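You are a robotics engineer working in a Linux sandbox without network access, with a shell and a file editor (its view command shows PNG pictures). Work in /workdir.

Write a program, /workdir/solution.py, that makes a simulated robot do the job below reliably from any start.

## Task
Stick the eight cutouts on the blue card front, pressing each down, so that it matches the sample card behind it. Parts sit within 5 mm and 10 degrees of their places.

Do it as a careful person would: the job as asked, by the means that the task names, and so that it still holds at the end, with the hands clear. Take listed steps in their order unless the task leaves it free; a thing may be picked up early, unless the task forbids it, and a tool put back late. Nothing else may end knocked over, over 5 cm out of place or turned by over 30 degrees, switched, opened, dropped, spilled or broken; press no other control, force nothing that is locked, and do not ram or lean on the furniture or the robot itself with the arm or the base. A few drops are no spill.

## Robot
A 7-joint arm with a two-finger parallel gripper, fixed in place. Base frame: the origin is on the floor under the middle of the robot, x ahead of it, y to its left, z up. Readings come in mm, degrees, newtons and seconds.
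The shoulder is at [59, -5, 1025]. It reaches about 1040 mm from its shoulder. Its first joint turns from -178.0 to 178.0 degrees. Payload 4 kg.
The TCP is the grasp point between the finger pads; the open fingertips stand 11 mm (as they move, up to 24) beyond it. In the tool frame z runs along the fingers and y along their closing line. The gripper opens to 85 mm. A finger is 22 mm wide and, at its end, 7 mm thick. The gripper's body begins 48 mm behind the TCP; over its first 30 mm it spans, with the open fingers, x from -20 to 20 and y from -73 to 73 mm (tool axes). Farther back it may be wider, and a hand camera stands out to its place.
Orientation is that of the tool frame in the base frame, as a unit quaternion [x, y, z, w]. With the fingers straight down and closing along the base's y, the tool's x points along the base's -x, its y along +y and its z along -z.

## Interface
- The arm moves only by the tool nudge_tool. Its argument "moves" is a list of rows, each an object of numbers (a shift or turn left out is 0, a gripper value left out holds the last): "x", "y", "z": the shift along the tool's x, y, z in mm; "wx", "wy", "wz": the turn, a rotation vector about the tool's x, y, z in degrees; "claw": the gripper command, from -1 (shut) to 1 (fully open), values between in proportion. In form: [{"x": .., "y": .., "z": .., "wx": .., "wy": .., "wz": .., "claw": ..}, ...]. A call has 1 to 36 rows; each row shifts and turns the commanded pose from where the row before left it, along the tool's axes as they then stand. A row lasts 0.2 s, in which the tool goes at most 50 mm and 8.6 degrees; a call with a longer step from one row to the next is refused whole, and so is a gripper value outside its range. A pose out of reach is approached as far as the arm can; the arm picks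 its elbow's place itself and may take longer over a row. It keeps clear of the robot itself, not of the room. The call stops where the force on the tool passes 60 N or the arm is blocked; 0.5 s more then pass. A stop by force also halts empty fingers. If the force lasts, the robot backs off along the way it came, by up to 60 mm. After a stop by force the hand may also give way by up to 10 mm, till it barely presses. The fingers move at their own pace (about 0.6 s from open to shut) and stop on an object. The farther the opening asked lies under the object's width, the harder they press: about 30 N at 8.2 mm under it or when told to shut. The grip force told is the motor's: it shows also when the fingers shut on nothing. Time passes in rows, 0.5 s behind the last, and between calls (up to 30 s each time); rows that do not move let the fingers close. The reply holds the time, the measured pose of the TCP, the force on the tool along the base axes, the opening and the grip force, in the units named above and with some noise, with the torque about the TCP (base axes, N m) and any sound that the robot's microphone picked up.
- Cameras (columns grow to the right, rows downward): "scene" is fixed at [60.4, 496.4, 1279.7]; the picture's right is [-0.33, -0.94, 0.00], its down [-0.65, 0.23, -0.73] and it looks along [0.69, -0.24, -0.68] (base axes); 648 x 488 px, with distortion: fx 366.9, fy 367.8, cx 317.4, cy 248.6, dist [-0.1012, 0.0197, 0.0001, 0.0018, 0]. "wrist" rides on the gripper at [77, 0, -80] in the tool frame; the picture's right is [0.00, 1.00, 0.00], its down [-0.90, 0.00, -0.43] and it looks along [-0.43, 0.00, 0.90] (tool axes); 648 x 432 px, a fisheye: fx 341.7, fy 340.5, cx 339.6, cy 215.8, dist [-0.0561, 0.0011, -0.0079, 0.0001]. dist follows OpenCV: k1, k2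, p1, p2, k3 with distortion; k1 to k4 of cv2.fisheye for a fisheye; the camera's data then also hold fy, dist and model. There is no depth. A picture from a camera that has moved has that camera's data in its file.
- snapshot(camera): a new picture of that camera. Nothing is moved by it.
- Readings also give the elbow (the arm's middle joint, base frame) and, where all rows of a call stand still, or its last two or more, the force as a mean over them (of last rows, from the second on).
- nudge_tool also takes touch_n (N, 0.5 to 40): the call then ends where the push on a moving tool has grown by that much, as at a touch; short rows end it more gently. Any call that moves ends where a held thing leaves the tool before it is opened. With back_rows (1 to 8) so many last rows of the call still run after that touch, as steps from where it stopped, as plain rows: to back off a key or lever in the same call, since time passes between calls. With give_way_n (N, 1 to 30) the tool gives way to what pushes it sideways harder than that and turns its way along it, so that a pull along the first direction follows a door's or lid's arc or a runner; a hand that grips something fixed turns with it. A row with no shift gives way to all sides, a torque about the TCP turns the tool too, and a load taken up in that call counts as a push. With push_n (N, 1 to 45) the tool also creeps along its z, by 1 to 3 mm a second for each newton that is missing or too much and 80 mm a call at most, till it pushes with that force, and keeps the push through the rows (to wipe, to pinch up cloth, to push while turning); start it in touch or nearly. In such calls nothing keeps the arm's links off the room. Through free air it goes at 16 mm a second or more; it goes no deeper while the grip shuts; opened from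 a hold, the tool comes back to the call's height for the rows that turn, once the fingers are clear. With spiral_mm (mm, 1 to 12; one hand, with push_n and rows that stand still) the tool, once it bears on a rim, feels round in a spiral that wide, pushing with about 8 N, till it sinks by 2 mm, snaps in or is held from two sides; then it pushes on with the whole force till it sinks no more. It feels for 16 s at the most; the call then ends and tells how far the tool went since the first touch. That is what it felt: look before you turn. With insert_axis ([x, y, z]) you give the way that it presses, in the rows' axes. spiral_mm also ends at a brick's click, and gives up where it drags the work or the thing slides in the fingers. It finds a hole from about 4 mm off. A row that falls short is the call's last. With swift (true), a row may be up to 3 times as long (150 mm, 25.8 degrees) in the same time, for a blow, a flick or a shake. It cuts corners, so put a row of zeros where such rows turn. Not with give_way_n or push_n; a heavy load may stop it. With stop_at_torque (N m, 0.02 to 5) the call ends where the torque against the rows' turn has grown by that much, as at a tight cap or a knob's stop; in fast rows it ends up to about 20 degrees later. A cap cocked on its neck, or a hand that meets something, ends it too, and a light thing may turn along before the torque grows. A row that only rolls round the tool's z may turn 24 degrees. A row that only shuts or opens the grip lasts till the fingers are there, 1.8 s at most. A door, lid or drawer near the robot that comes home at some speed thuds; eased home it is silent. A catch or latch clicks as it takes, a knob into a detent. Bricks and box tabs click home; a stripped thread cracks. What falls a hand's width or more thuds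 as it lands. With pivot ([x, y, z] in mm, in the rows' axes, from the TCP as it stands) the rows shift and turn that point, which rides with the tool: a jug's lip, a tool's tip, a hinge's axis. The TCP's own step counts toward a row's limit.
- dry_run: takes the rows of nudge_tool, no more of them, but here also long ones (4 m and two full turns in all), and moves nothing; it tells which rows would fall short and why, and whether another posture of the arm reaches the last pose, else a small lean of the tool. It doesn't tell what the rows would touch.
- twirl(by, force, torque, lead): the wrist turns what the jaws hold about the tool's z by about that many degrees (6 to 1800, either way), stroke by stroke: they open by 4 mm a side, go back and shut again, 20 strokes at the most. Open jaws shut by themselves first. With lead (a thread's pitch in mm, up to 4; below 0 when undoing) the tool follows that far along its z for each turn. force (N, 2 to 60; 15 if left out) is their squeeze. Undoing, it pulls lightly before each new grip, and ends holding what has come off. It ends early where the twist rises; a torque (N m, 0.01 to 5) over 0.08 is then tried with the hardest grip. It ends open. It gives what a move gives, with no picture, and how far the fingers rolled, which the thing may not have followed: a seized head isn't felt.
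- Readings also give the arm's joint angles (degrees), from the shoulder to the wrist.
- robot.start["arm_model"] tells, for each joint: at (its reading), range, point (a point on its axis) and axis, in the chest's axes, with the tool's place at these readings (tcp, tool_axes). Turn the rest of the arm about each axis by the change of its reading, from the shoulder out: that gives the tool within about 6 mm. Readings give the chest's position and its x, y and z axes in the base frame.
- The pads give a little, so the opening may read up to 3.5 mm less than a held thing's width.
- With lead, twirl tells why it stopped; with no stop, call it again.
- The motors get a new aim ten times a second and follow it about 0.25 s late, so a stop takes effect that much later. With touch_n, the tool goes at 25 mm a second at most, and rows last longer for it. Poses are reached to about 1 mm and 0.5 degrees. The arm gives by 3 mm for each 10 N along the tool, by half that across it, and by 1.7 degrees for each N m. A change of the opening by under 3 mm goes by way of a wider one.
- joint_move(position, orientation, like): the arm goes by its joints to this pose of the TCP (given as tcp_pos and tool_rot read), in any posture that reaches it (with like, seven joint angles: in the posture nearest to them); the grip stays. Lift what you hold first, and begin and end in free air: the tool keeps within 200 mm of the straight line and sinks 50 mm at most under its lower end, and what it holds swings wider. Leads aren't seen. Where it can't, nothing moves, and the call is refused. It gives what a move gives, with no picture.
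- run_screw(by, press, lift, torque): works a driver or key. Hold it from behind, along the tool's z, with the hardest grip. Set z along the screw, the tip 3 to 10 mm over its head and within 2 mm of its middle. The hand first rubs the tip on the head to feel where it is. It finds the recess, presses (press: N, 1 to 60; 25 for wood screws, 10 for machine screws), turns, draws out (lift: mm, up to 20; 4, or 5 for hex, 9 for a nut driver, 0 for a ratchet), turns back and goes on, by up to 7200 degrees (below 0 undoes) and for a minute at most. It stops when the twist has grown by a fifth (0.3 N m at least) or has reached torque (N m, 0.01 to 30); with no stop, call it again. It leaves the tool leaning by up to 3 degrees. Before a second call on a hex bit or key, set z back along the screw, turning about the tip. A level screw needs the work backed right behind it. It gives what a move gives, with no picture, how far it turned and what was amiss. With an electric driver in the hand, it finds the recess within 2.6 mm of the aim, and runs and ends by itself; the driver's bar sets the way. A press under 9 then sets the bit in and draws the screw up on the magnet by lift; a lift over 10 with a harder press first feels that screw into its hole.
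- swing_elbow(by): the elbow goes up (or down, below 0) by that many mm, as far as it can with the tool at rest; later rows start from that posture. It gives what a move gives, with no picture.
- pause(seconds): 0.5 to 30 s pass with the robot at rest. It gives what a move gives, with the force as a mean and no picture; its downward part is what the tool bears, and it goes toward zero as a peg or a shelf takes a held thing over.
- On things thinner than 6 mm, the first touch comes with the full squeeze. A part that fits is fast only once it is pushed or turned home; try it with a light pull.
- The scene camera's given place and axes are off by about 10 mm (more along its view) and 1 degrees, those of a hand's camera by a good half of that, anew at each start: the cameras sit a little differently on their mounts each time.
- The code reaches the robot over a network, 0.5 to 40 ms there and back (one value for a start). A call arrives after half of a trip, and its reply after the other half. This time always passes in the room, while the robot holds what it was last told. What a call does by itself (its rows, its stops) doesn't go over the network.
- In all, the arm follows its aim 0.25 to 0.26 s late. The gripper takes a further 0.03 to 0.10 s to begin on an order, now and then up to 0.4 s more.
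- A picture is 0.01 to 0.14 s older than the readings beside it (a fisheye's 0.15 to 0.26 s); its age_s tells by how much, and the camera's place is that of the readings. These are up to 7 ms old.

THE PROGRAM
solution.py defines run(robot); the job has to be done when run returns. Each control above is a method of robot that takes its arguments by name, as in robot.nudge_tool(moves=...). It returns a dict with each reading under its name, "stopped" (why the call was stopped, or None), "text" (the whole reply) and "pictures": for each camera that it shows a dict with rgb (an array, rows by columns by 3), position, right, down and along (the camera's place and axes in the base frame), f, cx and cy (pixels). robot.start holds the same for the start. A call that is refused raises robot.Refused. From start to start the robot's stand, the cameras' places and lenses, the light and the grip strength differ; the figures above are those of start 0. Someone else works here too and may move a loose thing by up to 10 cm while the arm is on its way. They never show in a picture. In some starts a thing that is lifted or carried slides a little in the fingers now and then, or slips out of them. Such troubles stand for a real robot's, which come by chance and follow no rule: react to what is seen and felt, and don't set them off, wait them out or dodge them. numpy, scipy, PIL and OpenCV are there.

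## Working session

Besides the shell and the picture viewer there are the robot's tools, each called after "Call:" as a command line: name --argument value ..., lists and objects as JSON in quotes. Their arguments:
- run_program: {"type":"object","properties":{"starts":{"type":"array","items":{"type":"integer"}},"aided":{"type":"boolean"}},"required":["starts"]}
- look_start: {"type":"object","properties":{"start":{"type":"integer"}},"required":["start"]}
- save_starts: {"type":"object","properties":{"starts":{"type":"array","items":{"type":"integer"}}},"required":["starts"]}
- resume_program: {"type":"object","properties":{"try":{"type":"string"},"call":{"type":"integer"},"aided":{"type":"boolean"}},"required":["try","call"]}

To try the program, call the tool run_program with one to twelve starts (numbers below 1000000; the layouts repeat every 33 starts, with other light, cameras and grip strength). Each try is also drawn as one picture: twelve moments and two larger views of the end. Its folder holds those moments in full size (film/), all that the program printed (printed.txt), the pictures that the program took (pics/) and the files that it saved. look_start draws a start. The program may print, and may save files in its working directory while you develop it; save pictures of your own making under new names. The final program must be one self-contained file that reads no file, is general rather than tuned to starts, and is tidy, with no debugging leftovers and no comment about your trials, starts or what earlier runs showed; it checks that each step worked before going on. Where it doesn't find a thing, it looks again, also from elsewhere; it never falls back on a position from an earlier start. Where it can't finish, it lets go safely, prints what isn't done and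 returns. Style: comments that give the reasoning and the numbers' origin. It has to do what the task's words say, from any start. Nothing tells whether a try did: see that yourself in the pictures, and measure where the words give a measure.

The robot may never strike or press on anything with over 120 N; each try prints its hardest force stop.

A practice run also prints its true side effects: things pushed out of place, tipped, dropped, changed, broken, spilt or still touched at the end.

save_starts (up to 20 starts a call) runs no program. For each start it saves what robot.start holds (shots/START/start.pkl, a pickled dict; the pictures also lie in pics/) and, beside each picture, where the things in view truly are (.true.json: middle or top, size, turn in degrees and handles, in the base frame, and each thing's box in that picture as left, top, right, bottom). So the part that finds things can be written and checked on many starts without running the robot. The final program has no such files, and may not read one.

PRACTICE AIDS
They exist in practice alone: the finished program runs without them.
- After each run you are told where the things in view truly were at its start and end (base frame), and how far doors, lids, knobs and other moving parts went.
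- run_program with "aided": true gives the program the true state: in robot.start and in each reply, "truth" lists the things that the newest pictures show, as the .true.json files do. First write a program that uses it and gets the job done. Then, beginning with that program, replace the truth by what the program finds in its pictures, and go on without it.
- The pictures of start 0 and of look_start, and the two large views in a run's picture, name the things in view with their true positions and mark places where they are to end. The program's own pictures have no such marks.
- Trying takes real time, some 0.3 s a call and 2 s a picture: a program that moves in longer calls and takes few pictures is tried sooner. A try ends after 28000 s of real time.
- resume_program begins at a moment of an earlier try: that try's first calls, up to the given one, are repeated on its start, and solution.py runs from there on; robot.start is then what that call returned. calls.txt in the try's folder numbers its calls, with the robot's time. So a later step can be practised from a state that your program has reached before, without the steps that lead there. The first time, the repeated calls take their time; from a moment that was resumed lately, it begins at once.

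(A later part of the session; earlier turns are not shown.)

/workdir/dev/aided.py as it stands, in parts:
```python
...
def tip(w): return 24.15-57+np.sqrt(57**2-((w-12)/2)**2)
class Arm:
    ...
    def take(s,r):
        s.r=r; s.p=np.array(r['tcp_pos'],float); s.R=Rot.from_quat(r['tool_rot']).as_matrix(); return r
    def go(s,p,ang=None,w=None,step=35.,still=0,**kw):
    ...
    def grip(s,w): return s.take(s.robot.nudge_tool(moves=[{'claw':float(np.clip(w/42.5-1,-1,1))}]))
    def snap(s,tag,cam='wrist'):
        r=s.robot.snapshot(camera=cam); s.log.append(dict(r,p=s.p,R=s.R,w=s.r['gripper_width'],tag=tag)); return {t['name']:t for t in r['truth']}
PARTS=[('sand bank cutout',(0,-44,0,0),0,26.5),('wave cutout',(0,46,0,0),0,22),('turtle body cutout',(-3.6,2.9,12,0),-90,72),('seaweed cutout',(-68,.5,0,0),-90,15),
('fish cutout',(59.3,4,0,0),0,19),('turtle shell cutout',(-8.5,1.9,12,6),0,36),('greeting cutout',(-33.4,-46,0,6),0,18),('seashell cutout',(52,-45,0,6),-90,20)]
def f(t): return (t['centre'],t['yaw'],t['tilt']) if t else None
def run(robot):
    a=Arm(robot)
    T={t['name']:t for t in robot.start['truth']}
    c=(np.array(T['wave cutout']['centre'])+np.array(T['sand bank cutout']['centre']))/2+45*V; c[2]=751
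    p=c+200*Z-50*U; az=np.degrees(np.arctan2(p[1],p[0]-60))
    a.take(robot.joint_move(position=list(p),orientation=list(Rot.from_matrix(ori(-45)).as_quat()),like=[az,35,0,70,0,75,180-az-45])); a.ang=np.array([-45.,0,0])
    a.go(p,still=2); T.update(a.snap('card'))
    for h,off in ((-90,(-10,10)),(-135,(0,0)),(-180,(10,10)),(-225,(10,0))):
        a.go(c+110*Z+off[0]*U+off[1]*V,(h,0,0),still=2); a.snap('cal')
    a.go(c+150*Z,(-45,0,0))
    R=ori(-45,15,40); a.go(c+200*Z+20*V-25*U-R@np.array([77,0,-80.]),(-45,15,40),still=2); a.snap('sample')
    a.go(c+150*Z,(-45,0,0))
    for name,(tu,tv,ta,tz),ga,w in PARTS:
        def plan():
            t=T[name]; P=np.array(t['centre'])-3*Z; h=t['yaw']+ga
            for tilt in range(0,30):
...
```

View /workdir/pics/a.png

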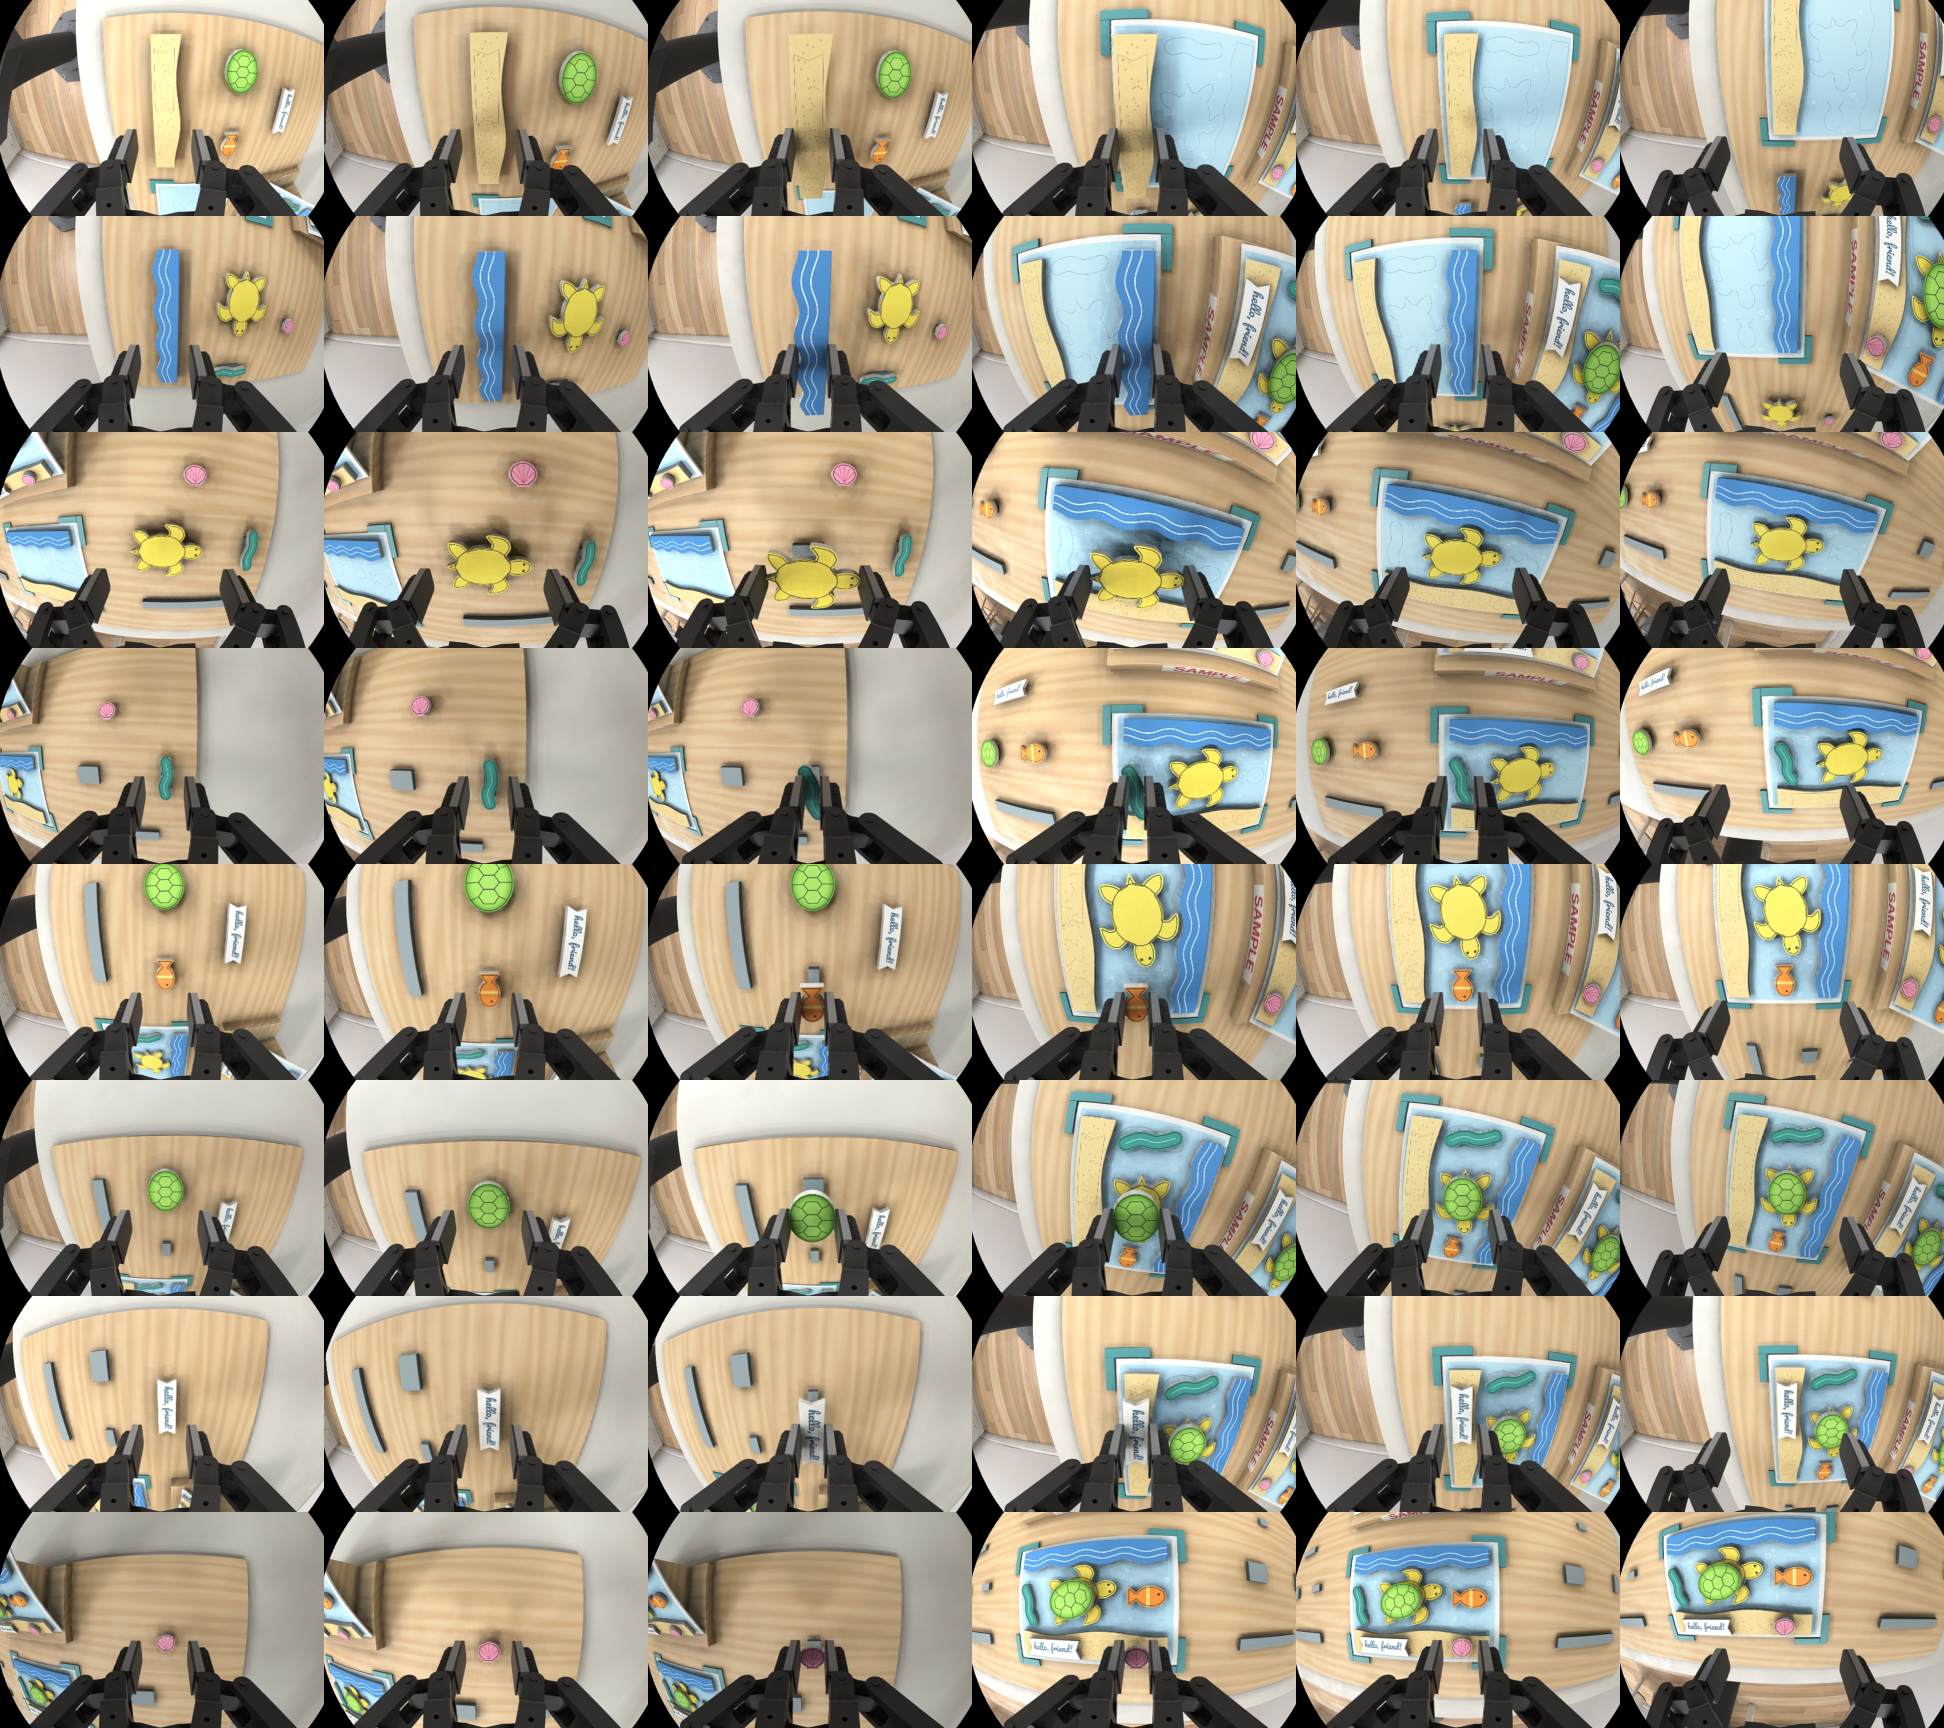

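```bash
cd /workdir; python3 - <<'E'
s=open('dev/aided.py').read()
s=s[:s.index("    for h,off in")]+'''
    for name,(tu,tv,ta,tz),ga,w in [PARTS[i] for i in (0,4,6,1)]:
        t=T[name]; P=np.array(t['centre'])-3*Z; h=-45; tcp=P+(tip(w)+.8)*Z
        a.go(tcp+50*Z,(h,0,0),w=w+16,still=2); a.go(tcp,step=8,still=2); a.grip(w-9); g=a.p.copy()
        a.go(g+35*Z,step=10); Q=c+tu*U+tv*V+tz*Z; put=Q+g-P
        a.go(put+35*Z,still=1); a.go(put+6*Z,still=2)
        r=a.go(put-4*Z,step=1,touch_n=1.5); print(name,'touch',np.round(a.p-put,1))
        def tug(label):
            a.go(put+12*Z,w=w+10,still=3); a.go(put+.3*Z,step=4,still=2); a.grip(w-9)
            for k in range(3):
                r=a.go(a.p+1.5*Z,step=.5,still=3); t=a.snap('tug'); print('  ',label,round(a.p[2]-put[2],1),r['mean force'],r['gripper_width'],f(t.get(name)),f(t.get('blue card front')),r['stopped'])
            a.go(put-4*Z,step=1,touch_n=1.5); a.grip(w+9); a.go(put+20*Z)
        a.grip(w+9); tug('unpressed')
        for F in (3,6,12):
            S=Q+(6+tip(0))*Z
            a.go(S+10*Z,w=0,still=3); r=a.go(S-4*Z,step=1,touch_n=1)
            r=a.take(robot.nudge_tool(moves=[{'x':0}]*12,push_n=F)); print('  press',F,r['mean force'],r['text'].split('\\n')[-1][:80])
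            a.go(S+12*Z); tug(F)
        a.go(a.p+30*Z)
'''
open('solution.py','w').write(s)
E
```

```text
(no output)
```

Call:
run_program --starts '[0]' --aided true

```text
start 0: the program ran to its end; ended at 365 s after 279 calls; force stops 0; side effects: none; picture: runs/008_start0/film.png
truly, at the start (base frame, mm): sand bank cutout middle [361.0, 481.0, 759.0], turned -45.0 degrees; wave cutout middle [665.0, 177.0, 759.0], turned -45.0 degrees; turtle body cutout middle [703.0, 251.0, 759.0], turned -45.0 degrees; seaweed cutout middle [767.0, 187.0, 759.0], turned -45.0 degrees; fish cutout middle [445.0, 502.0, 759.0], turned -45.0 degrees; turtle shell cutout middle [382.0, 566.0, 759.0], turned -45.0 degrees; greeting cutout middle [463.0, 583.0, 759.0], turned -45.0 degrees; seashell cutout middle [774.0, 286.0, 759.0], turned -45.0 degrees; blue card front middle [544.0, 361.0, 750.0], turned -45.0 degrees; card project board middle [580.0, 396.0, 748.0], turned -45.0 degrees; sample card middle [654.0, 470.0, 807.0], turned -45.0 degrees
truly, at the end (base frame, mm): sand bank cutout middle [516.0, 331.0, 754.0], turned -46.0 degrees; wave cutout middle [576.0, 392.0, 754.0], turned -44.0 degrees; turtle body cutout middle [703.0, 251.0, 759.0], turned -45.0 degrees; seaweed cutout middle [767.0, 187.0, 759.0], turned -45.0 degrees; fish cutout middle [591.0, 321.0, 754.0], turned -45.0 degrees; turtle shell cutout middle [382.0, 566.0, 759.0], turned -45.0 degrees; greeting cutout middle [491.0, 351.0, 760.0], turned -45.0 degrees; seashell cutout middle [774.0, 286.0, 759.0], turned -45.0 degrees; card project board middle [580.0, 396.0, 748.0], turned -45.0 degrees; blue card front middle [544.0, 360.0, 750.0], turned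 -45.0 degrees; sample card middle [654.0, 470.0, 807.0], turned -45.0 degrees
.0, 0.0, 0.0001], [0.0, 1.0, 0.0001], [-0.0001, -0.0001, 1.0]]
   6 1.5 [0.27, -0.09, -0.18] 18.0 ([490.0, 351.0, 761.0], -45.0, 0) ([544.0, 361.0, 750.0], -45.0, 0) None
   6 3.5 [-0.03, 0.27, -0.24] 18.0 ([490.0, 351.0, 763.0], -45.0, 0) ([544.0, 361.0, 750.0], -45.0, 0) None
   6 4.9 [-0.13, -0.08, 0.2] 18.0 ([490.0, 351.0, 764.0], -45.0, 0) ([544.0, 361.0, 750.0], -45.0, 0) None
  press 12 [-2.54, -1.76, 11.06] chest axes: [[1.0, 0.0, 0.0002], [0.0, 1.0, 0.0002], [-0.0002, -0.0002, 1.0]]
   12 1.6 [-0.15, -0.01, 0.02] 17.8 ([491.0, 352.0, 761.0], -45.0, 0) ([544.0, 361.0, 750.0], -45.0, 0) None
   12 3.6 [-0.49, 0.21, -0.27] 17.8 ([491.0, 351.0, 763.0], -45.0, 0) ([544.0, 361.0, 750.0], -45.0, 0) None
   12 4.8 [-0.18, 0.02, -0.09] 17.8 ([490.0, 351.0, 764.0], -45.0, 0) ([544.0, 361.0, 750.0], -45.0, 0) None
wave cutout touch [-0.1  0.9  0.3]
   unpressed 2.5 [-0.13, -0.19, 0.04] 23.0 ([577.0, 394.0, 756.0], -44.0, 0) ([544.0, 361.0, 750.0], -45.0, 0) None
   unpressed 3.5 [0.09, 0.35, -0.17] 23.0 ([577.0, 394.0, 757.0], -44.0, 0) ([544.0, 361.0, 750.0], -45.0, 0) None
   unpressed 5.5 [-0.16, 0.18, 0.17] 23.0 ([577.0, 394.0, 759.0], -44.0, 1) ([544.0, 361.0, 750.0], -45.0, 0) None
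  press 3 [-0.82, -0.78, 3.02] chest axes: [[1.0, 0.0, 0.0001], [0.0, 1.0, 0.0001], [-0.0001, -0.0001, 1.0]]
   3 1.1 [-0.17, -0.27, -0.06] 22.8 ([576.0, 393.0, 756.0], -45.0, 0) ([545.0, 361.0, 750.0], -45.0, 0) None
   3 2.1 [0.13, -0.19, 0.0] 22.8 ([576.0, 393.0, 757.0], -45.0, 0) ([545.0, 361.0, 750.0], -45.0, 0) None
   3 4.1 [-0.2, -0.02, 0.08] 22.8 ([576.0, 393.0, 759.0], -45.0, 0) ([545.0, 361.0, 750.0], -45.0, 0) None
  press 6 [-1.8, -1.5, 5.56] chest axes: [[1.0, 0.0, 0.0002], [0.0, 1.0, 0.0001], [-0.0002, -0.0001, 1.0]]
   6 2.1 [-0.03, 0.19, 0.06] 22.9 ([576.0, 394.0, 756.0], -45.0, 0) ([545.0, 361.0, 750.0], -45.0, 0) None
   6 3.1 [-0.22, 0.11, -0.15] 22.9 ([576.0, 394.0, 757.0], -45.0, 0) ([545.0, 361.0, 750.0], -45.0, 0) None
   6 4.8 [-0.09, -0.18, -0.19] 22.9 ([576.0, 394.0, 759.0], -44.0, 0) ([545.0, 361.0, 750.0], -45.0, 0) None
  press 12 [-3.83, -3.2, 11.05] chest axes: [[1.0, 0.0, 0.0003], [0.0, 1.0, 0.0002], [-0.0003, -0.0002, 1.0]]
   12 1.6 [0.22, -0.07, 0.15] 22.8 ([576.0, 392.0, 755.0], -44.0, 0) ([544.0, 360.0, 750.0], -45.0, 0) None
   12 2.8 [-0.01, -0.3, 0.03] 22.8 ([576.0, 393.0, 756.0], -44.0, 0) ([544.0, 360.0, 750.0], -45.0, 0) None
   12 4.3 [0.12, 0.36, 0.02] 22.8 ([576.0, 393.0, 757.0], -44.0, 0) ([544.0, 360.0, 750.0], -45.0, 0) None
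```

```bash
cd /workdir; cut -c1-125 runs/008_start0/printed.txt | head -42
```

```text
sand bank cutout touch [0.2 0.3 0. ]
   unpressed 1.9 [-0.49, -0.23, 0.43] 27.7 ([514.0, 330.0, 755.0], -46.0, 0) ([544.0, 360.0, 750.0], -45.0, 0) None
   unpressed 3.0 [-0.03, -0.1, -0.13] 27.7 ([515.0, 331.0, 756.0], -45.0, 1) ([544.0, 360.0, 750.0], -45.0, 0) None
   unpressed 5.2 [0.25, -0.24, -0.09] 27.7 ([515.0, 331.0, 758.0], -45.0, 1) ([544.0, 360.0, 750.0], -45.0, 0) None
  press 3 [-0.79, -0.54, 2.9] chest axes: [[1.0, 0.0, 0.0001], [0.0, 1.0, 0.0], [-0.0001, 0.0, 1.0]]
   3 1.4 [0.28, 0.08, -0.13] 27.6 ([515.0, 331.0, 755.0], -45.0, 0) ([544.0, 360.0, 750.0], -45.0, 0) None
   3 3.2 [-0.24, -0.1, -0.01] 27.6 ([514.0, 330.0, 757.0], -45.0, 1) ([544.0, 360.0, 750.0], -45.0, 0) None
   3 4.5 [0.34, 0.06, 0.15] 27.6 ([514.0, 330.0, 758.0], -46.0, 1) ([544.0, 360.0, 750.0], -45.0, 0) None
  press 6 [-1.76, -1.17, 5.91] chest axes: [[1.0, 0.0, 0.0002], [0.0, 1.0, 0.0001], [-0.0002, -0.0001, 1.0]]
   6 1.7 [-0.22, -0.01, 0.09] 27.6 ([514.0, 330.0, 755.0], -45.0, 0) ([544.0, 360.0, 750.0], -45.0, 0) None
   6 3.6 [-0.08, -0.29, 0.13] 27.6 ([514.0, 331.0, 757.0], -46.0, 0) ([544.0, 360.0, 750.0], -45.0, 0) None
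   6 5.3 [0.03, -0.13, 0.08] 27.6 ([514.0, 331.0, 759.0], -46.0, 0) ([544.0, 360.0, 750.0], -45.0, 0) None
  press 12 [-3.42, -2.7, 11.48] chest axes: [[1.0, 0.0, 0.0003], [0.0, 1.0, 0.0002], [-0.0003, -0.0002, 1.0]]
   12 1.7 [0.19, 0.15, 0.03] 27.7 ([514.0, 330.0, 755.0], -46.0, 0) ([544.0, 360.0, 750.0], -45.0, 0) None
   12 3.0 [0.18, 0.12, 0.05] 27.7 ([514.0, 330.0, 756.0], -46.0, 0) ([544.0, 360.0, 750.0], -45.0, 0) None
   12 5.3 [-0.19, -0.11, 0.19] 27.7 ([514.0, 330.0, 758.0], -46.0, 0) ([544.0, 360.0, 750.0], -45.0, 0) None
fish cutout touch [ 0.4  1.3 -0.3]
   unpressed 2.0 [0.05, 0.02, -0.06] 19.2 ([589.0, 322.0, 755.0], -45.0, 0) ([544.0, 360.0, 750.0], -45.0, 0) None
   unpressed 3.4 [-0.13, -0.02, 0.39] 19.2 ([588.0, 322.0, 756.0], -44.0, 1) ([544.0, 360.0, 750.0], -45.0, 0) None
   unpressed 4.4 [-0.1, -0.02, -0.04] 19.2 ([588.0, 322.0, 757.0], -45.0, 0) ([544.0, 360.0, 750.0], -45.0, 0) None
  press 3 [-0.89, -0.72, 2.96] chest axes: [[1.0, 0.0, 0.0001], [0.0, 1.0, 0.0001], [-0.0001, -0.0001, 1.0]]
   3 1.2 [-0.01, -0.02, -0.01] 19.2 ([589.0, 322.0, 755.0], -45.0, 0) ([544.0, 361.0, 750.0], -45.0, 0) None
   3 2.6 [0.31, -0.11, 0.22] 19.2 ([589.0, 322.0, 757.0], -45.0, 0) ([544.0, 361.0, 750.0], -45.0, 0) None
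   3 4.4 [0.04, -0.02, -0.16] 19.2 ([589.0, 321.0, 758.0], -45.0, 0) ([544.0, 361.0, 750.0], -45.0, 0) None
  press 6 [-1.94, -1.31, 5.84] chest axes: [[1.0, 0.0, 0.0002], [0.0, 1.0, 0.0001], [-0.0002, -0.0001, 1.0]]
   6 1.4 [-0.04, 0.03, -0.3] 19.1 ([589.0, 321.0, 755.0], -45.0, 1) ([544.0, 361.0, 750.0], -45.0, 0) None
   6 3.1 [-0.04, 0.01, 0.02] 19.1 ([589.0, 322.0, 757.0], -45.0, 0) ([544.0, 361.0, 750.0], -45.0, 0) None
   6 4.7 [0.06, 0.0, -0.36] 19.1 ([589.0, 322.0, 759.0], -45.0, 0) ([544.0, 361.0, 750.0], -45.0, 0) None
  press 12 [-3.88, -2.54, 11.19] chest axes: [[1.0, 0.0, 0.0003], [0.0, 1.0, 0.0002], [-0.0003, -0.0002, 1.0]]
   12 1.0 [-0.13, -0.04, 0.09] 19.1 ([589.0, 321.0, 755.0], -45.0, 0) ([544.0, 361.0, 750.0], -45.0, 0) None
   12 3.5 [-0.17, 0.05, -0.1] 19.1 ([589.0, 321.0, 757.0], -45.0, 0) ([544.0, 361.0, 750.0], -45.0, 0) None
   12 4.2 [-0.14, -0.03, -0.1] 19.1 ([589.0, 321.0, 758.0], -45.0, 0) ([544.0, 361.0, 750.0], -45.0, 0) None
greeting cutout touch [0.9 0.1 0.3]
   unpressed 1.4 [0.12, -0.12, -0.01] 18.0 ([490.0, 352.0, 761.0], -45.0, 0) ([544.0, 361.0, 750.0], -45.0, 0) None
   unpressed 3.7 [0.0, 0.26, -0.33] 18.0 ([490.0, 352.0, 763.0], -45.0, 0) ([544.0, 361.0, 750.0], -45.0, 0) None
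   unpressed 4.9 [0.1, 0.11, -0.12] 18.0 ([490.0, 352.0, 764.0], -45.0, 0) ([544.0, 361.0, 750.0], -45.0, 0) None
  press 3 [-0.44, -0.64, 2.98] chest axes: [[1.0, 0.0, 0.0], [0.0, 1.0, 0.0], [0.0, 0.0, 1.0]]
   3 1.7 [0.16, -0.37, 0.06] 17.7 ([490.0, 352.0, 761.0], -46.0, 1) ([544.0, 361.0, 750.0], -45.0, 0) None
   3 3.3 [-0.03, -0.03, 0.06] 17.7 ([490.0, 352.0, 763.0], -45.0, 1) ([544.0, 361.0, 750.0], -45.0, 0) None
   3 5.3 [-0.26, 0.19, 0.05] 17.7 ([490.0, 352.0, 765.0], -45.0, 1) ([544.0, 361.0, 750.0], -45.0, 0) None
  press 6 [-1.04, -1.0, 5.5] chest axes: [[1.0, 0.0, 0.0001], [0.0, 1.0, 0.0001], [-0.0001, -0.0001, 1.0]]
   6 1.5 [0.27, -0.09, -0.18] 18.0 ([490.0, 351.0, 761.0], -45.0, 0) ([544.0, 361.0, 750.0], -45.0, 0) None
```

```bash
cd /workdir; python3 - <<'E'
s=open('dev/aided.py').read()
s=s[:s.index("    for h,off in")]+'''
    def extra(r): return [l for l in r['text'].split('\\n') if l.split(':')[0] not in ('time','tcp_pos','tool_rot','ft_force','mean force','moment','gripper_width','finger_force','joint angles','elbow','chest position','chest axes') and not l.startswith('joints allow')]
    for (name,(tu,tv,ta,tz),ga,w),tv in ((PARTS[4],-30),(PARTS[6],25)):
        tu=-20; tz=0; half={'f':17,'g':31}[name[0]]
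        t=T[name]; P=np.array(t['centre'])-3*Z; h=-45; tcp=P+(tip(w)+.8)*Z
        a.go(tcp+50*Z,(h,0,0),w=w+16,still=2); a.go(tcp,step=8,still=2); a.grip(w-9); g=a.p.copy()
        a.go(g+35*Z,step=10); Q=c+tu*U+tv*V+tz*Z; put=Q+g-P
        a.go(put+35*Z,still=1); a.go(put+6*Z,still=2)
        r=a.go(put-4*Z,step=1,touch_n=1.5); print(name,'touch',np.round(a.p-put,1))
        def where():
            t=a.snap('x'); return np.array(t[name]['centre'])-3*Z,t
        def shove(label):
            a.go(put+30*Z,w=0,still=3); Q,t=where(); S=Q-(half+11+3)*U+(tip(0)+1.2)*Z
            a.go(S+20*Z); a.go(S,step=6,still=2)
            r=a.go(S+6*U,step=.5,touch_n=4); print('  ',label,'went',round((a.p-S)@U,1),r['ft_force'],extra(r))
            a.go(S-2*U); a.go(S+30*Z,still=1); Q2,t=where(); print('      moved',np.round([(Q2-Q)@U,(Q2-Q)@V],1),f(t.get('blue card front')))
            return Q2
        a.grip(w+9); Q=shove('unpressed')
        for F,n in ((3,8),(12,8),(12,36),(25,20),(40,20)):
            S=Q+(6+tip(0))*Z
            a.go(S+10*Z,w=0,still=3); r=a.go(S-4*Z,step=1,touch_n=1)
            r=a.take(robot.nudge_tool(moves=[{'x':0}]*n,push_n=F)); print('  press',F,n,r['mean force'],extra(r))
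            a.go(S+12*Z); Q=shove(F)
        a.go(a.p+30*Z)
'''
open('solution.py','w').write(s)
E
```

```text
(no output)
```

Call:
run_program --starts '[0]' --aided true

```text
start 0: the program ran to its end; ended at 231 s after 157 calls; force stops 0; side effects: none; picture: runs/009_start0/film.png
truly, at the start (base frame, mm): sand bank cutout middle [361.0, 481.0, 759.0], turned -45.0 degrees; wave cutout middle [665.0, 177.0, 759.0], turned -45.0 degrees; turtle body cutout middle [703.0, 251.0, 759.0], turned -45.0 degrees; seaweed cutout middle [767.0, 187.0, 759.0], turned -45.0 degrees; fish cutout middle [445.0, 502.0, 759.0], turned -45.0 degrees; turtle shell cutout middle [382.0, 566.0, 759.0], turned -45.0 degrees; greeting cutout middle [463.0, 583.0, 759.0], turned -45.0 degrees; seashell cutout middle [774.0, 286.0, 759.0], turned -45.0 degrees; blue card front middle [544.0, 361.0, 750.0], turned -45.0 degrees; card project board middle [580.0, 396.0, 748.0], turned -45.0 degrees; sample card middle [654.0, 470.0, 807.0], turned -45.0 degrees
truly, at the end (base frame, mm): sand bank cutout middle [361.0, 481.0, 759.0], turned -45.0 degrees; wave cutout middle [665.0, 177.0, 759.0], turned -45.0 degrees; turtle body cutout middle [704.0, 252.0, 759.0], turned -45.0 degrees; seaweed cutout middle [767.0, 188.0, 759.0], turned -45.0 degrees; fish cutout middle [525.0, 340.0, 754.0], turned -45.0 degrees; turtle shell cutout middle [383.0, 566.0, 759.0], turned -45.0 degrees; greeting cutout middle [557.0, 383.0, 754.0], turned -46.0 degrees; seashell cutout middle [775.0, 287.0, 759.0], turned -45.0 degrees; blue card front middle [545.0, 360.0, 750.0], turned -45.0 degrees; card project board middle [580.0, 396.0, 748.0],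 turned -45.0 degrees; sample card middle [654.0, 470.0, 807.0], turned -45.0 degrees
fish cutout touch [0.  0.8 0. ]
   unpressed went 5.7 [-0.4, 1.3, 0.5] []
      moved [2.8 0. ] ([544.0, 361.0, 750.0], -45.0, 0)
  press 3 8 [-0.92, -0.74, 3.05] []
   3 went 5.8 [1.5, -0.9, 0.1] []
      moved [4.2 0. ] ([545.0, 360.0, 750.0], -45.0, 0)
  press 12 8 [-3.2, -2.64, 11.22] []
   12 went 6.0 [-0.1, 0.5, -0.3] []
      moved [2.8 0. ] ([545.0, 360.0, 750.0], -45.0, 0)
  press 12 36 [-3.56, -2.6, 11.76] []
   12 went 7.0 [0.8, 0.1, 0.7] []
      moved [4.2 0. ] ([545.0, 360.0, 750.0], -45.0, 0)
  press 25 20 [-6.9, -5.58, 23.29] []
   25 went 6.7 [-0.6, -0.3, 0.0] []
      moved [4.2 0. ] ([545.0, 361.0, 750.0], -45.0, 0)
  press 40 20 [-11.33, -8.42, 36.03] []
   40 went 6.5 [0.1, 0.3, 0.1] []
      moved [ 3.5 -0.7] ([546.0, 361.0, 750.0], -45.0, 0)
greeting cutout touch [-0.3  0.5 -0.1]
   unpressed went 5.6 [-0.8, -0.1, 0.0] []
      moved [1.4 0. ] ([546.0, 361.0, 750.0], -45.0, 0)
  press 3 8 [-0.99, -0.71, 3.01] []
   3 went 4.4 [-1.4, 0.9, -1.0] []
      moved [2.1 0.7] ([546.0, 361.0, 750.0], -45.0, 0)
  press 12 8 [-3.64, -3.0, 10.92] []
   12 went 4.8 [-2.0, 2.9, 0.9] []
      moved [ 0.  -1.4] ([545.0, 360.0, 750.0], -45.0, 0)
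  press 12 36 [-3.67, -3.26, 11.79] []
   12 went 6.6 [-0.9, 0.0, -0.3] []
      moved [ 3.5 -0.7] ([545.0, 360.0, 750.0], -45.0, 0)
  press 25 20 [-8.08, -6.48, 23.11] []
   25 went 7.1 [0.6, 0.6, 1.4] []
      moved [2.8 0. ] ([545.0, 360.0, 750.0], -45.0, 0)
  press 40 20 [-11.67, -8.46, 35.41] []
   40 went 4.8 [-1.3, 0.5, 0.6] []
      moved [2.8 0. ] ([545.0, 360.0, 750.0], -45.0, 0)
```

```bash
cd /workdir; python3 - <<'E'
s=open('dev/aided.py').read()
s=s[:s.index("    for h,off in")]+'''
    def extra(r): return [l[:60] for l in r['text'].split('\\n') if l.split(':')[0] not in ('time','tcp_pos','tool_rot','ft_force','mean force','moment','gripper_width','finger_force','joint angles','elbow','chest position','chest axes') and not l.startswith('joints allow')]
    for (name,(tu,tv,ta,tz),ga,w) in (PARTS[4],PARTS[0]):
        half={'f':17+11,'s':14+7.5}[name[0]]; D={'f':U,'s':V}[name[0]]
        t=T[name]; P=np.array(t['centre'])-3*Z; h=-45; tcp=P+(tip(w)+.8)*Z
        a.go(tcp+50*Z,(h,0,0),w=w+16,still=2); a.go(tcp,step=8,still=2); a.grip(w-9); g=a.p.copy()
        a.go(g+35*Z,step=10); Q=c+tu*U+tv*V+tz*Z; put=Q+g-P
        a.go(put+35*Z,still=1); a.go(put+6*Z,still=2)
        r=a.go(put-4*Z,step=1,touch_n=1.5); print(name,'touch',np.round(a.p-put,1)); Q0=Q
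        def where():
            t=a.snap('x'); return np.array(t[name]['centre'])-3*Z,t
        def shove(label):
            a.go(put+30*Z,w=0,still=3); Q,t=where(); sg=1 if (Q-Q0)@D<0 else -1; S=Q-sg*(half+2)*D+(tip(0)+1.2)*Z
            a.go(S+20*Z); a.go(S,step=6,still=2); out=[]
            for k in range(5):
                r=a.take(robot.nudge_tool(moves=[dict(zip('xyz',map(float,a.R.T@D*sg*.8)))]+[{'x':0}]*3)); out.append((round(float((a.p-S)@D*sg),1),round(float(-np.array(r['mean force'])@D*sg),1)))
                if out[-1][1]>5: break
            print('  ',label,out,extra(r))
            a.go(S-sg*2*D); a.go(S+30*Z,still=1); Q2,t=where(); print('      moved',round((Q2-Q)@D*sg,1),'off',np.round(Q2-Q0,1),f(t.get('blue card front')))
            return Q2
        a.grip(w+9); Q=shove('unpressed')
        for F,n in ((3,8),(12,8),(12,36),(25,20),(40,20)):
            S=Q+(6+tip(0))*Z
            a.go(S+10*Z,w=0,still=3); r=a.go(S-4*Z,step=1,touch_n=1)
            r=a.take(robot.nudge_tool(moves=[{'x':0}]*n,push_n=F)); print('  press',F,n,r['mean force'],extra(r))
            a.go(S+12*Z); Q=shove(F)
        a.go(a.p+30*Z)
'''
open('solution.py','w').write(s)
E
```

```text
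(no output)
```

Call:
run_program --starts '[0]' --aided true

```text
start 0: the program ran to its end; ended at 278 s after 205 calls; force stops 0; side effects: tc sand is still touched; picture: runs/010_start0/film.png
truly, at the start (base frame, mm): sand bank cutout middle [361.0, 481.0, 759.0], turned -45.0 degrees; wave cutout middle [665.0, 177.0, 759.0], turned -45.0 degrees; turtle body cutout middle [703.0, 251.0, 759.0], turned -45.0 degrees; seaweed cutout middle [767.0, 187.0, 759.0], turned -45.0 degrees; fish cutout middle [445.0, 502.0, 759.0], turned -45.0 degrees; turtle shell cutout middle [382.0, 566.0, 759.0], turned -45.0 degrees; greeting cutout middle [463.0, 583.0, 759.0], turned -45.0 degrees; seashell cutout middle [774.0, 286.0, 759.0], turned -45.0 degrees; blue card front middle [544.0, 361.0, 750.0], turned -45.0 degrees; card project board middle [580.0, 396.0, 748.0], turned -45.0 degrees; sample card middle [654.0, 470.0, 807.0], turned -45.0 degrees
truly, at the end (base frame, mm): sand bank cutout middle [497.0, 314.0, 847.0], turned -46.0 degrees; wave cutout middle [665.0, 177.0, 759.0], turned -45.0 degrees; fish cutout middle [592.0, 322.0, 757.0], turned -44.0 degrees; turtle shell cutout middle [382.0, 566.0, 759.0], turned -45.0 degrees; greeting cutout middle [464.0, 584.0, 759.0], turned -45.0 degrees; blue card front middle [547.0, 361.0, 752.0], turned -45.0 degrees; card project board middle [580.0, 396.0, 748.0], turned -45.0 degrees; sample card middle [654.0, 470.0, 807.0], turned -45.0 degrees
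fish cutout touch [-0.5  0.1 -0.4]
   unpressed [(1.9, 0.1), (2.0, 0.2), (2.7, 0.3), (4.0, -0.1), (4.0, -0.1)] []
      moved 2.1 off [ 1.4 -0.7  0. ] ([544.0, 361.0, 750.0], -45.0, 0)
  press 3 8 [-0.9, -0.81, 3.3] []
   3 [(-0.8, 0.0), (-0.1, -0.1), (1.4, -0.1), (2.5, 0.1), (2.5, -0.1)] []
      moved 0.7 off [ 0.4 -0.7  0. ] ([544.0, 361.0, 750.0], -45.0, 0)
  press 12 8 [-3.96, -2.5, 10.99] []
   12 [(0.3, 0.0), (0.3, 0.0), (1.6, 0.4), (2.8, 0.6), (3.3, -0.1)] []
      moved 1.4 off [-0.6  0.3  0. ] ([544.0, 361.0, 750.0], -45.0, 0)
  press 12 36 [-4.01, -2.5, 11.81] []
   12 [(0.9, 0.0), (1.4, 0.2), (2.1, -0.1), (3.1, 0.4), (4.3, -0.0)] []
      moved 2.8 off [ 1.4 -0.7  0. ] ([545.0, 360.0, 750.0], -45.0, 0)
  press 25 20 [-8.28, -5.46, 23.19] []
   25 [(2.3, -0.2), (2.3, -0.2), (3.3, 1.1), (5.0, -0.1), (5.6, 0.1)] []
      moved 4.2 off [-1.6  2.3  0. ] ([545.0, 361.0, 750.0], -45.0, 0)
  press 40 20 [-12.94, -8.21, 35.47] []
   40 [(0.3, 0.1), (1.6, 0.1), (2.4, 0.0), (4.0, 0.5), (3.9, 0.2)] []
      moved 2.8 off [1.4 0.3 0. ] ([546.0, 361.0, 750.0], -45.0, 0)
sand bank cutout touch [ 0.1 -0.3 -0.1]
   unpressed [(0.7, -0.0), (1.7, -0.2), (2.9, -0.1), (3.9, -0.4), (4.0, 0.3)] []
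      moved -22.6 off [-16.7 -16.7  58. ] ([546.0, 361.0, 750.0], -45.0, 0)
  press 3 8 [0.24, 0.15, -0.21] []
   3 [(0.4, 0.0), (1.4, 0.1), (2.3, -0.1), (3.6, -0.1), (3.6, -0.4)] []
      moved -22.6 off [15.3 17.3 57. ] ([546.0, 361.0, 750.0], -45.0, 0)
  press 12 8 [0.3, 0.17, -0.36] []
   12 [(0.7, -0.0), (1.9, -0.1), (2.0, 0.0), (2.9, -0.2), (4.2, -0.2)] []
      moved -23.3 off [16.3 17.3 60. ] ([546.0, 361.0, 750.0], -45.0, 0)
  press 12 36 [-2.34, -1.7, 7.81] []
   12 [(0.4, -0.3), (1.8, 0.2), (1.9, 0.2), (3.1, -0.2), (4.3, -0.1)] []
      moved -24.0 off [17.3 17.3 60. ] ([546.0, 360.0, 810.0], -45.0, 0)
  press 25 20 [-3.35, -2.18, 11.57] []
   25 [(-1.0, 0.1), (0.2, 0.2), (1.2, -0.4), (1.2, 0.0), (2.4, -0.2)] []
      moved -24.0 off [17.3 17.3 58. ] ([546.0, 361.0, 752.0], -45.0, 1)
  press 40 20 [-4.82, -3.14, 15.62] []
   40 [(0.9, -0.0), (1.7, 0.1), (3.1, 0.0), (3.1, 0.1), (4.3, -0.2)] []
      moved -24.0 off [-17.7 -16.7  63. ] ([547.0, 361.0, 752.0], -45.0, 1)
```

View /workdir/runs/010_start0/film.png

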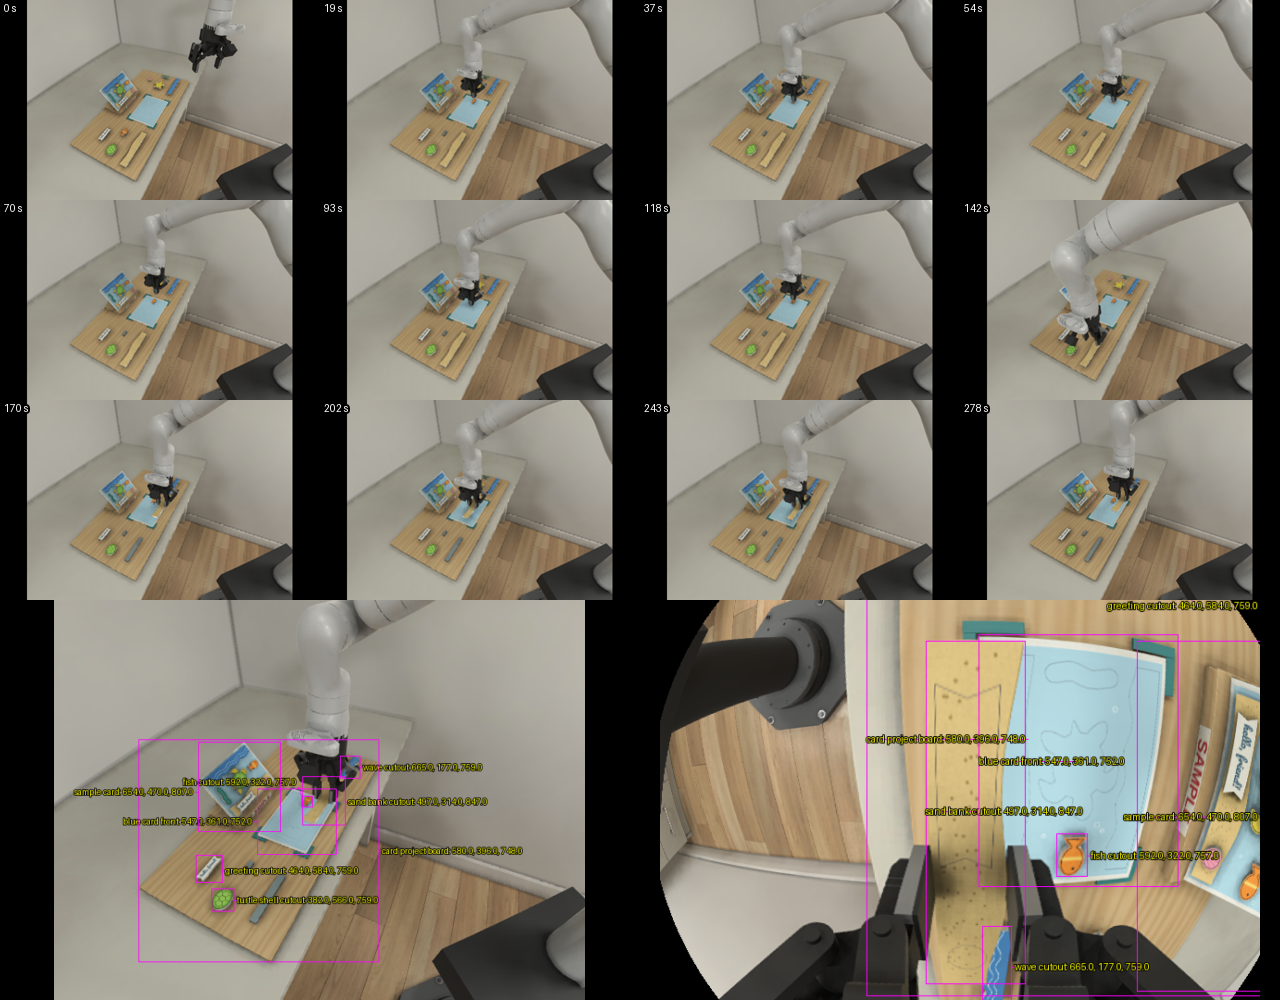

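```bash
cd /workdir; python3 - <<'E'
s=open('dev/aided.py').read()
s=s[:s.index("    for h,off in")]+'''
    for (name,(tu,tv,ta,tz),ga,w) in (PARTS[4],PARTS[0]):
        t=T[name]; P=np.array(t['centre'])-3*Z; h=-45; tcp=P+(tip(w)+1.5)*Z
        a.go(tcp+50*Z,(h,0,0),w=w+16,still=2); a.go(tcp,step=8,still=2); a.grip(w-9); g=a.p.copy()
        a.go(g+35*Z,step=10); Q=c+tu*U+tv*V+tz*Z; put=Q+g-P
        a.go(put+35*Z,still=1); a.go(put+6*Z,still=2)
        def lift(label):
            r=a.take(robot.nudge_tool(moves=[{'z':-.8}]*5+[{'x':0}]*3)); t=a.snap('tug'); print('  ',label,round(a.p[2]-put[2],1),r['mean force'],r['gripper_width'],r['finger_force'],f(t.get(name)),f(t.get('blue card front')))
            a.take(robot.nudge_tool(moves=[{'z':.7}]*10,touch_n=1))
            return t['blue card front']['centre'][2]>750.5
        r=a.take(robot.nudge_tool(moves=[{'z':.7}]*14,touch_n=1)); print(name,'touch',np.round(a.p-put,1)); lift('touched')
        for F,n in ((2,6),(2,25),(4,6),(4,25),(8,6),(8,25),(14,25)):
            r=a.take(robot.nudge_tool(moves=[{'x':0}]*n,push_n=F))
            if lift(f'held {F} {n} {r["mean force"]}'): break
        lift('again')
        a.grip(w+9); t=a.snap('x'); print('   opened',f(t.get(name)),f(t.get('blue card front')))
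        a.grip(w+1.5); a.grip(w-2); lift('light regrip')
        a.grip(w-9); lift('hard regrip')
        a.grip(w+9); a.go(a.p+12*Z); S=Q+(6+tip(0))*Z
        for F in (4,12):
            a.go(S+10*Z,w=0,still=3); r=a.go(S-4*Z,step=1,touch_n=1)
            r=a.take(robot.nudge_tool(moves=[{'x':0}]*15,push_n=F))
            a.go(S+12*Z); a.go(put+12*Z,w=w+10,still=3); a.go(put,step=4,still=2); a.grip(w+3); a.grip(w-2); lift(f'top {F} {r["mean force"]} light regrip')
            a.grip(w+9); a.go(a.p+12*Z)
        a.go(a.p+30*Z)
'''
open('solution.py','w').write(s)
E
```

```text
(no output)
```

Call:
run_program --starts '[0]' --aided true

```text
start 0: the program ran to its end; ended at 259 s after 165 calls; force stops 0; side effects: none; picture: runs/011_start0/film.png
truly, at the start (base frame, mm): sand bank cutout middle [361.0, 481.0, 759.0], turned -45.0 degrees; wave cutout middle [665.0, 177.0, 759.0], turned -45.0 degrees; turtle body cutout middle [703.0, 251.0, 759.0], turned -45.0 degrees; seaweed cutout middle [767.0, 187.0, 759.0], turned -45.0 degrees; fish cutout middle [445.0, 502.0, 759.0], turned -45.0 degrees; turtle shell cutout middle [382.0, 566.0, 759.0], turned -45.0 degrees; greeting cutout middle [463.0, 583.0, 759.0], turned -45.0 degrees; seashell cutout middle [774.0, 286.0, 759.0], turned -45.0 degrees; blue card front middle [544.0, 361.0, 750.0], turned -45.0 degrees; card project board middle [580.0, 396.0, 748.0], turned -45.0 degrees; sample card middle [654.0, 470.0, 807.0], turned -45.0 degrees
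truly, at the end (base frame, mm): sand bank cutout middle [513.0, 330.0, 754.0], turned -46.0 degrees; wave cutout middle [665.0, 177.0, 759.0], turned -45.0 degrees; turtle body cutout middle [704.0, 252.0, 759.0], turned -45.0 degrees; seaweed cutout middle [767.0, 187.0, 759.0], turned -45.0 degrees; turtle shell cutout middle [382.0, 566.0, 759.0], turned -45.0 degrees; greeting cutout middle [463.0, 584.0, 759.0], turned -45.0 degrees; blue card front middle [545.0, 360.0, 750.0], turned -45.0 degrees; card project board middle [580.0, 396.0, 748.0], turned -45.0 degrees; sample card middle [654.0, 470.0, 807.0], turned -45.0 degrees
 19.3 22.6 ([589.0, 322.0, 758.0], -45.0, 0) ([544.0, 361.0, 750.0], -45.0, 0)
   opened ([589.0, 322.0, 754.0], -45.0, 0) ([544.0, 361.0, 750.0], -45.0, 0)
   light regrip 3.3 [-0.15, 0.1, -0.12] 19.2 4.9 ([589.0, 322.0, 758.0], -45.0, 0) ([544.0, 361.0, 750.0], -45.0, 0)
   hard regrip 2.9 [-0.12, 0.22, 0.11] 19.2 25.8 ([589.0, 322.0, 758.0], -45.0, 0) ([544.0, 361.0, 750.0], -45.0, 0)
   top 4 [-0.11, -1.04, 3.76] light regrip 3.7 [0.18, 0.14, 0.24] 19.1 4.5 ([590.0, 323.0, 757.0], -45.0, 0) ([545.0, 361.0, 750.0], -45.0, 0)
   top 12 [-3.95, -2.76, 11.45] light regrip 4.4 [-0.22, 0.03, 0.13] 19.5 4.8 ([590.0, 323.0, 758.0], -45.0, 0) ([545.0, 361.0, 750.0], -45.0, 0)
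sand bank cutout touch [-0.1  0.3  0. ]
   touched 4.1 [0.12, -0.08, 0.02] 28.2 27.0 ([513.0, 330.0, 758.0], -45.0, 2) ([545.0, 361.0, 750.0], -45.0, 0)
   held 2 6 [-0.12, 0.18, 1.38] 2.6 [-0.33, 0.07, -0.22] 27.6 26.2 ([513.0, 331.0, 757.0], -46.0, 1) ([545.0, 361.0, 750.0], -45.0, 0)
   held 2 25 [0.02, 0.11, 1.92] 2.7 [-0.31, 0.18, 0.35] 27.6 26.6 ([512.0, 330.0, 757.0], -46.0, 0) ([545.0, 361.0, 750.0], -45.0, 0)
   held 4 6 [-0.96, -0.68, 3.82] 0.8 [0.07, 0.02, -0.01] 27.6 26.5 ([513.0, 330.0, 756.0], -46.0, 0) ([545.0, 361.0, 750.0], -45.0, 0)
   held 4 25 [-1.07, -0.64, 3.77] 0.6 [-0.08, 0.19, -0.2] 27.6 27.0 ([513.0, 330.0, 756.0], -46.0, 0) ([545.0, 361.0, 750.0], -45.0, 0)
   held 8 6 [-1.92, -1.57, 7.32] -0.8 [-0.58, -0.59, 2.7] 27.6 26.2 ([514.0, 330.0, 754.0], -46.0, 0) ([545.0, 361.0, 750.0], -45.0, 0)
   held 8 25 [-1.43, -1.73, 7.8] -0.9 [0.22, -0.27, 0.62] 27.6 26.5 ([512.0, 330.0, 754.0], -46.0, 0) ([545.0, 361.0, 750.0], -45.0, 0)
   held 14 25 [-4.02, -3.04, 13.57] -1.1 [-2.83, -1.9, 9.05] 27.6 26.4 ([513.0, 330.0, 754.0], -46.0, 0) ([545.0, 361.0, 750.0], -45.0, 0)
   again 2.7 [-0.38, -0.05, -0.13] 27.6 26.9 ([513.0, 330.0, 757.0], -46.0, 0) ([545.0, 361.0, 750.0], -45.0, 0)
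   opened ([513.0, 330.0, 754.0], -46.0, 0) ([545.0, 361.0, 750.0], -45.0, 0)
   light regrip 3.8 [0.03, 0.09, -0.23] 27.9 9.4 ([513.0, 330.0, 758.0], -46.0, 0) ([545.0, 361.0, 750.0], -45.0, 0)
   hard regrip 2.2 [-0.27, 0.14, -0.07] 27.9 28.7 ([513.0, 330.0, 757.0], -46.0, 0) ([545.0, 361.0, 750.0], -45.0, 0)
   top 4 [-1.25, -0.84, 3.83] light regrip 3.8 [0.02, -0.02, 0.01] 27.5 8.1 ([513.0, 331.0, 758.0], -46.0, 0) ([545.0, 361.0, 750.0], -45.0, 0)
   top 12 [-3.06, -2.48, 11.72] light regrip 4.7 [-0.36, 0.07, 0.21] 27.4 8.1 ([513.0, 330.0, 758.0], -46.0, 0) ([545.0, 360.0, 750.0], -45.0, 0)
```

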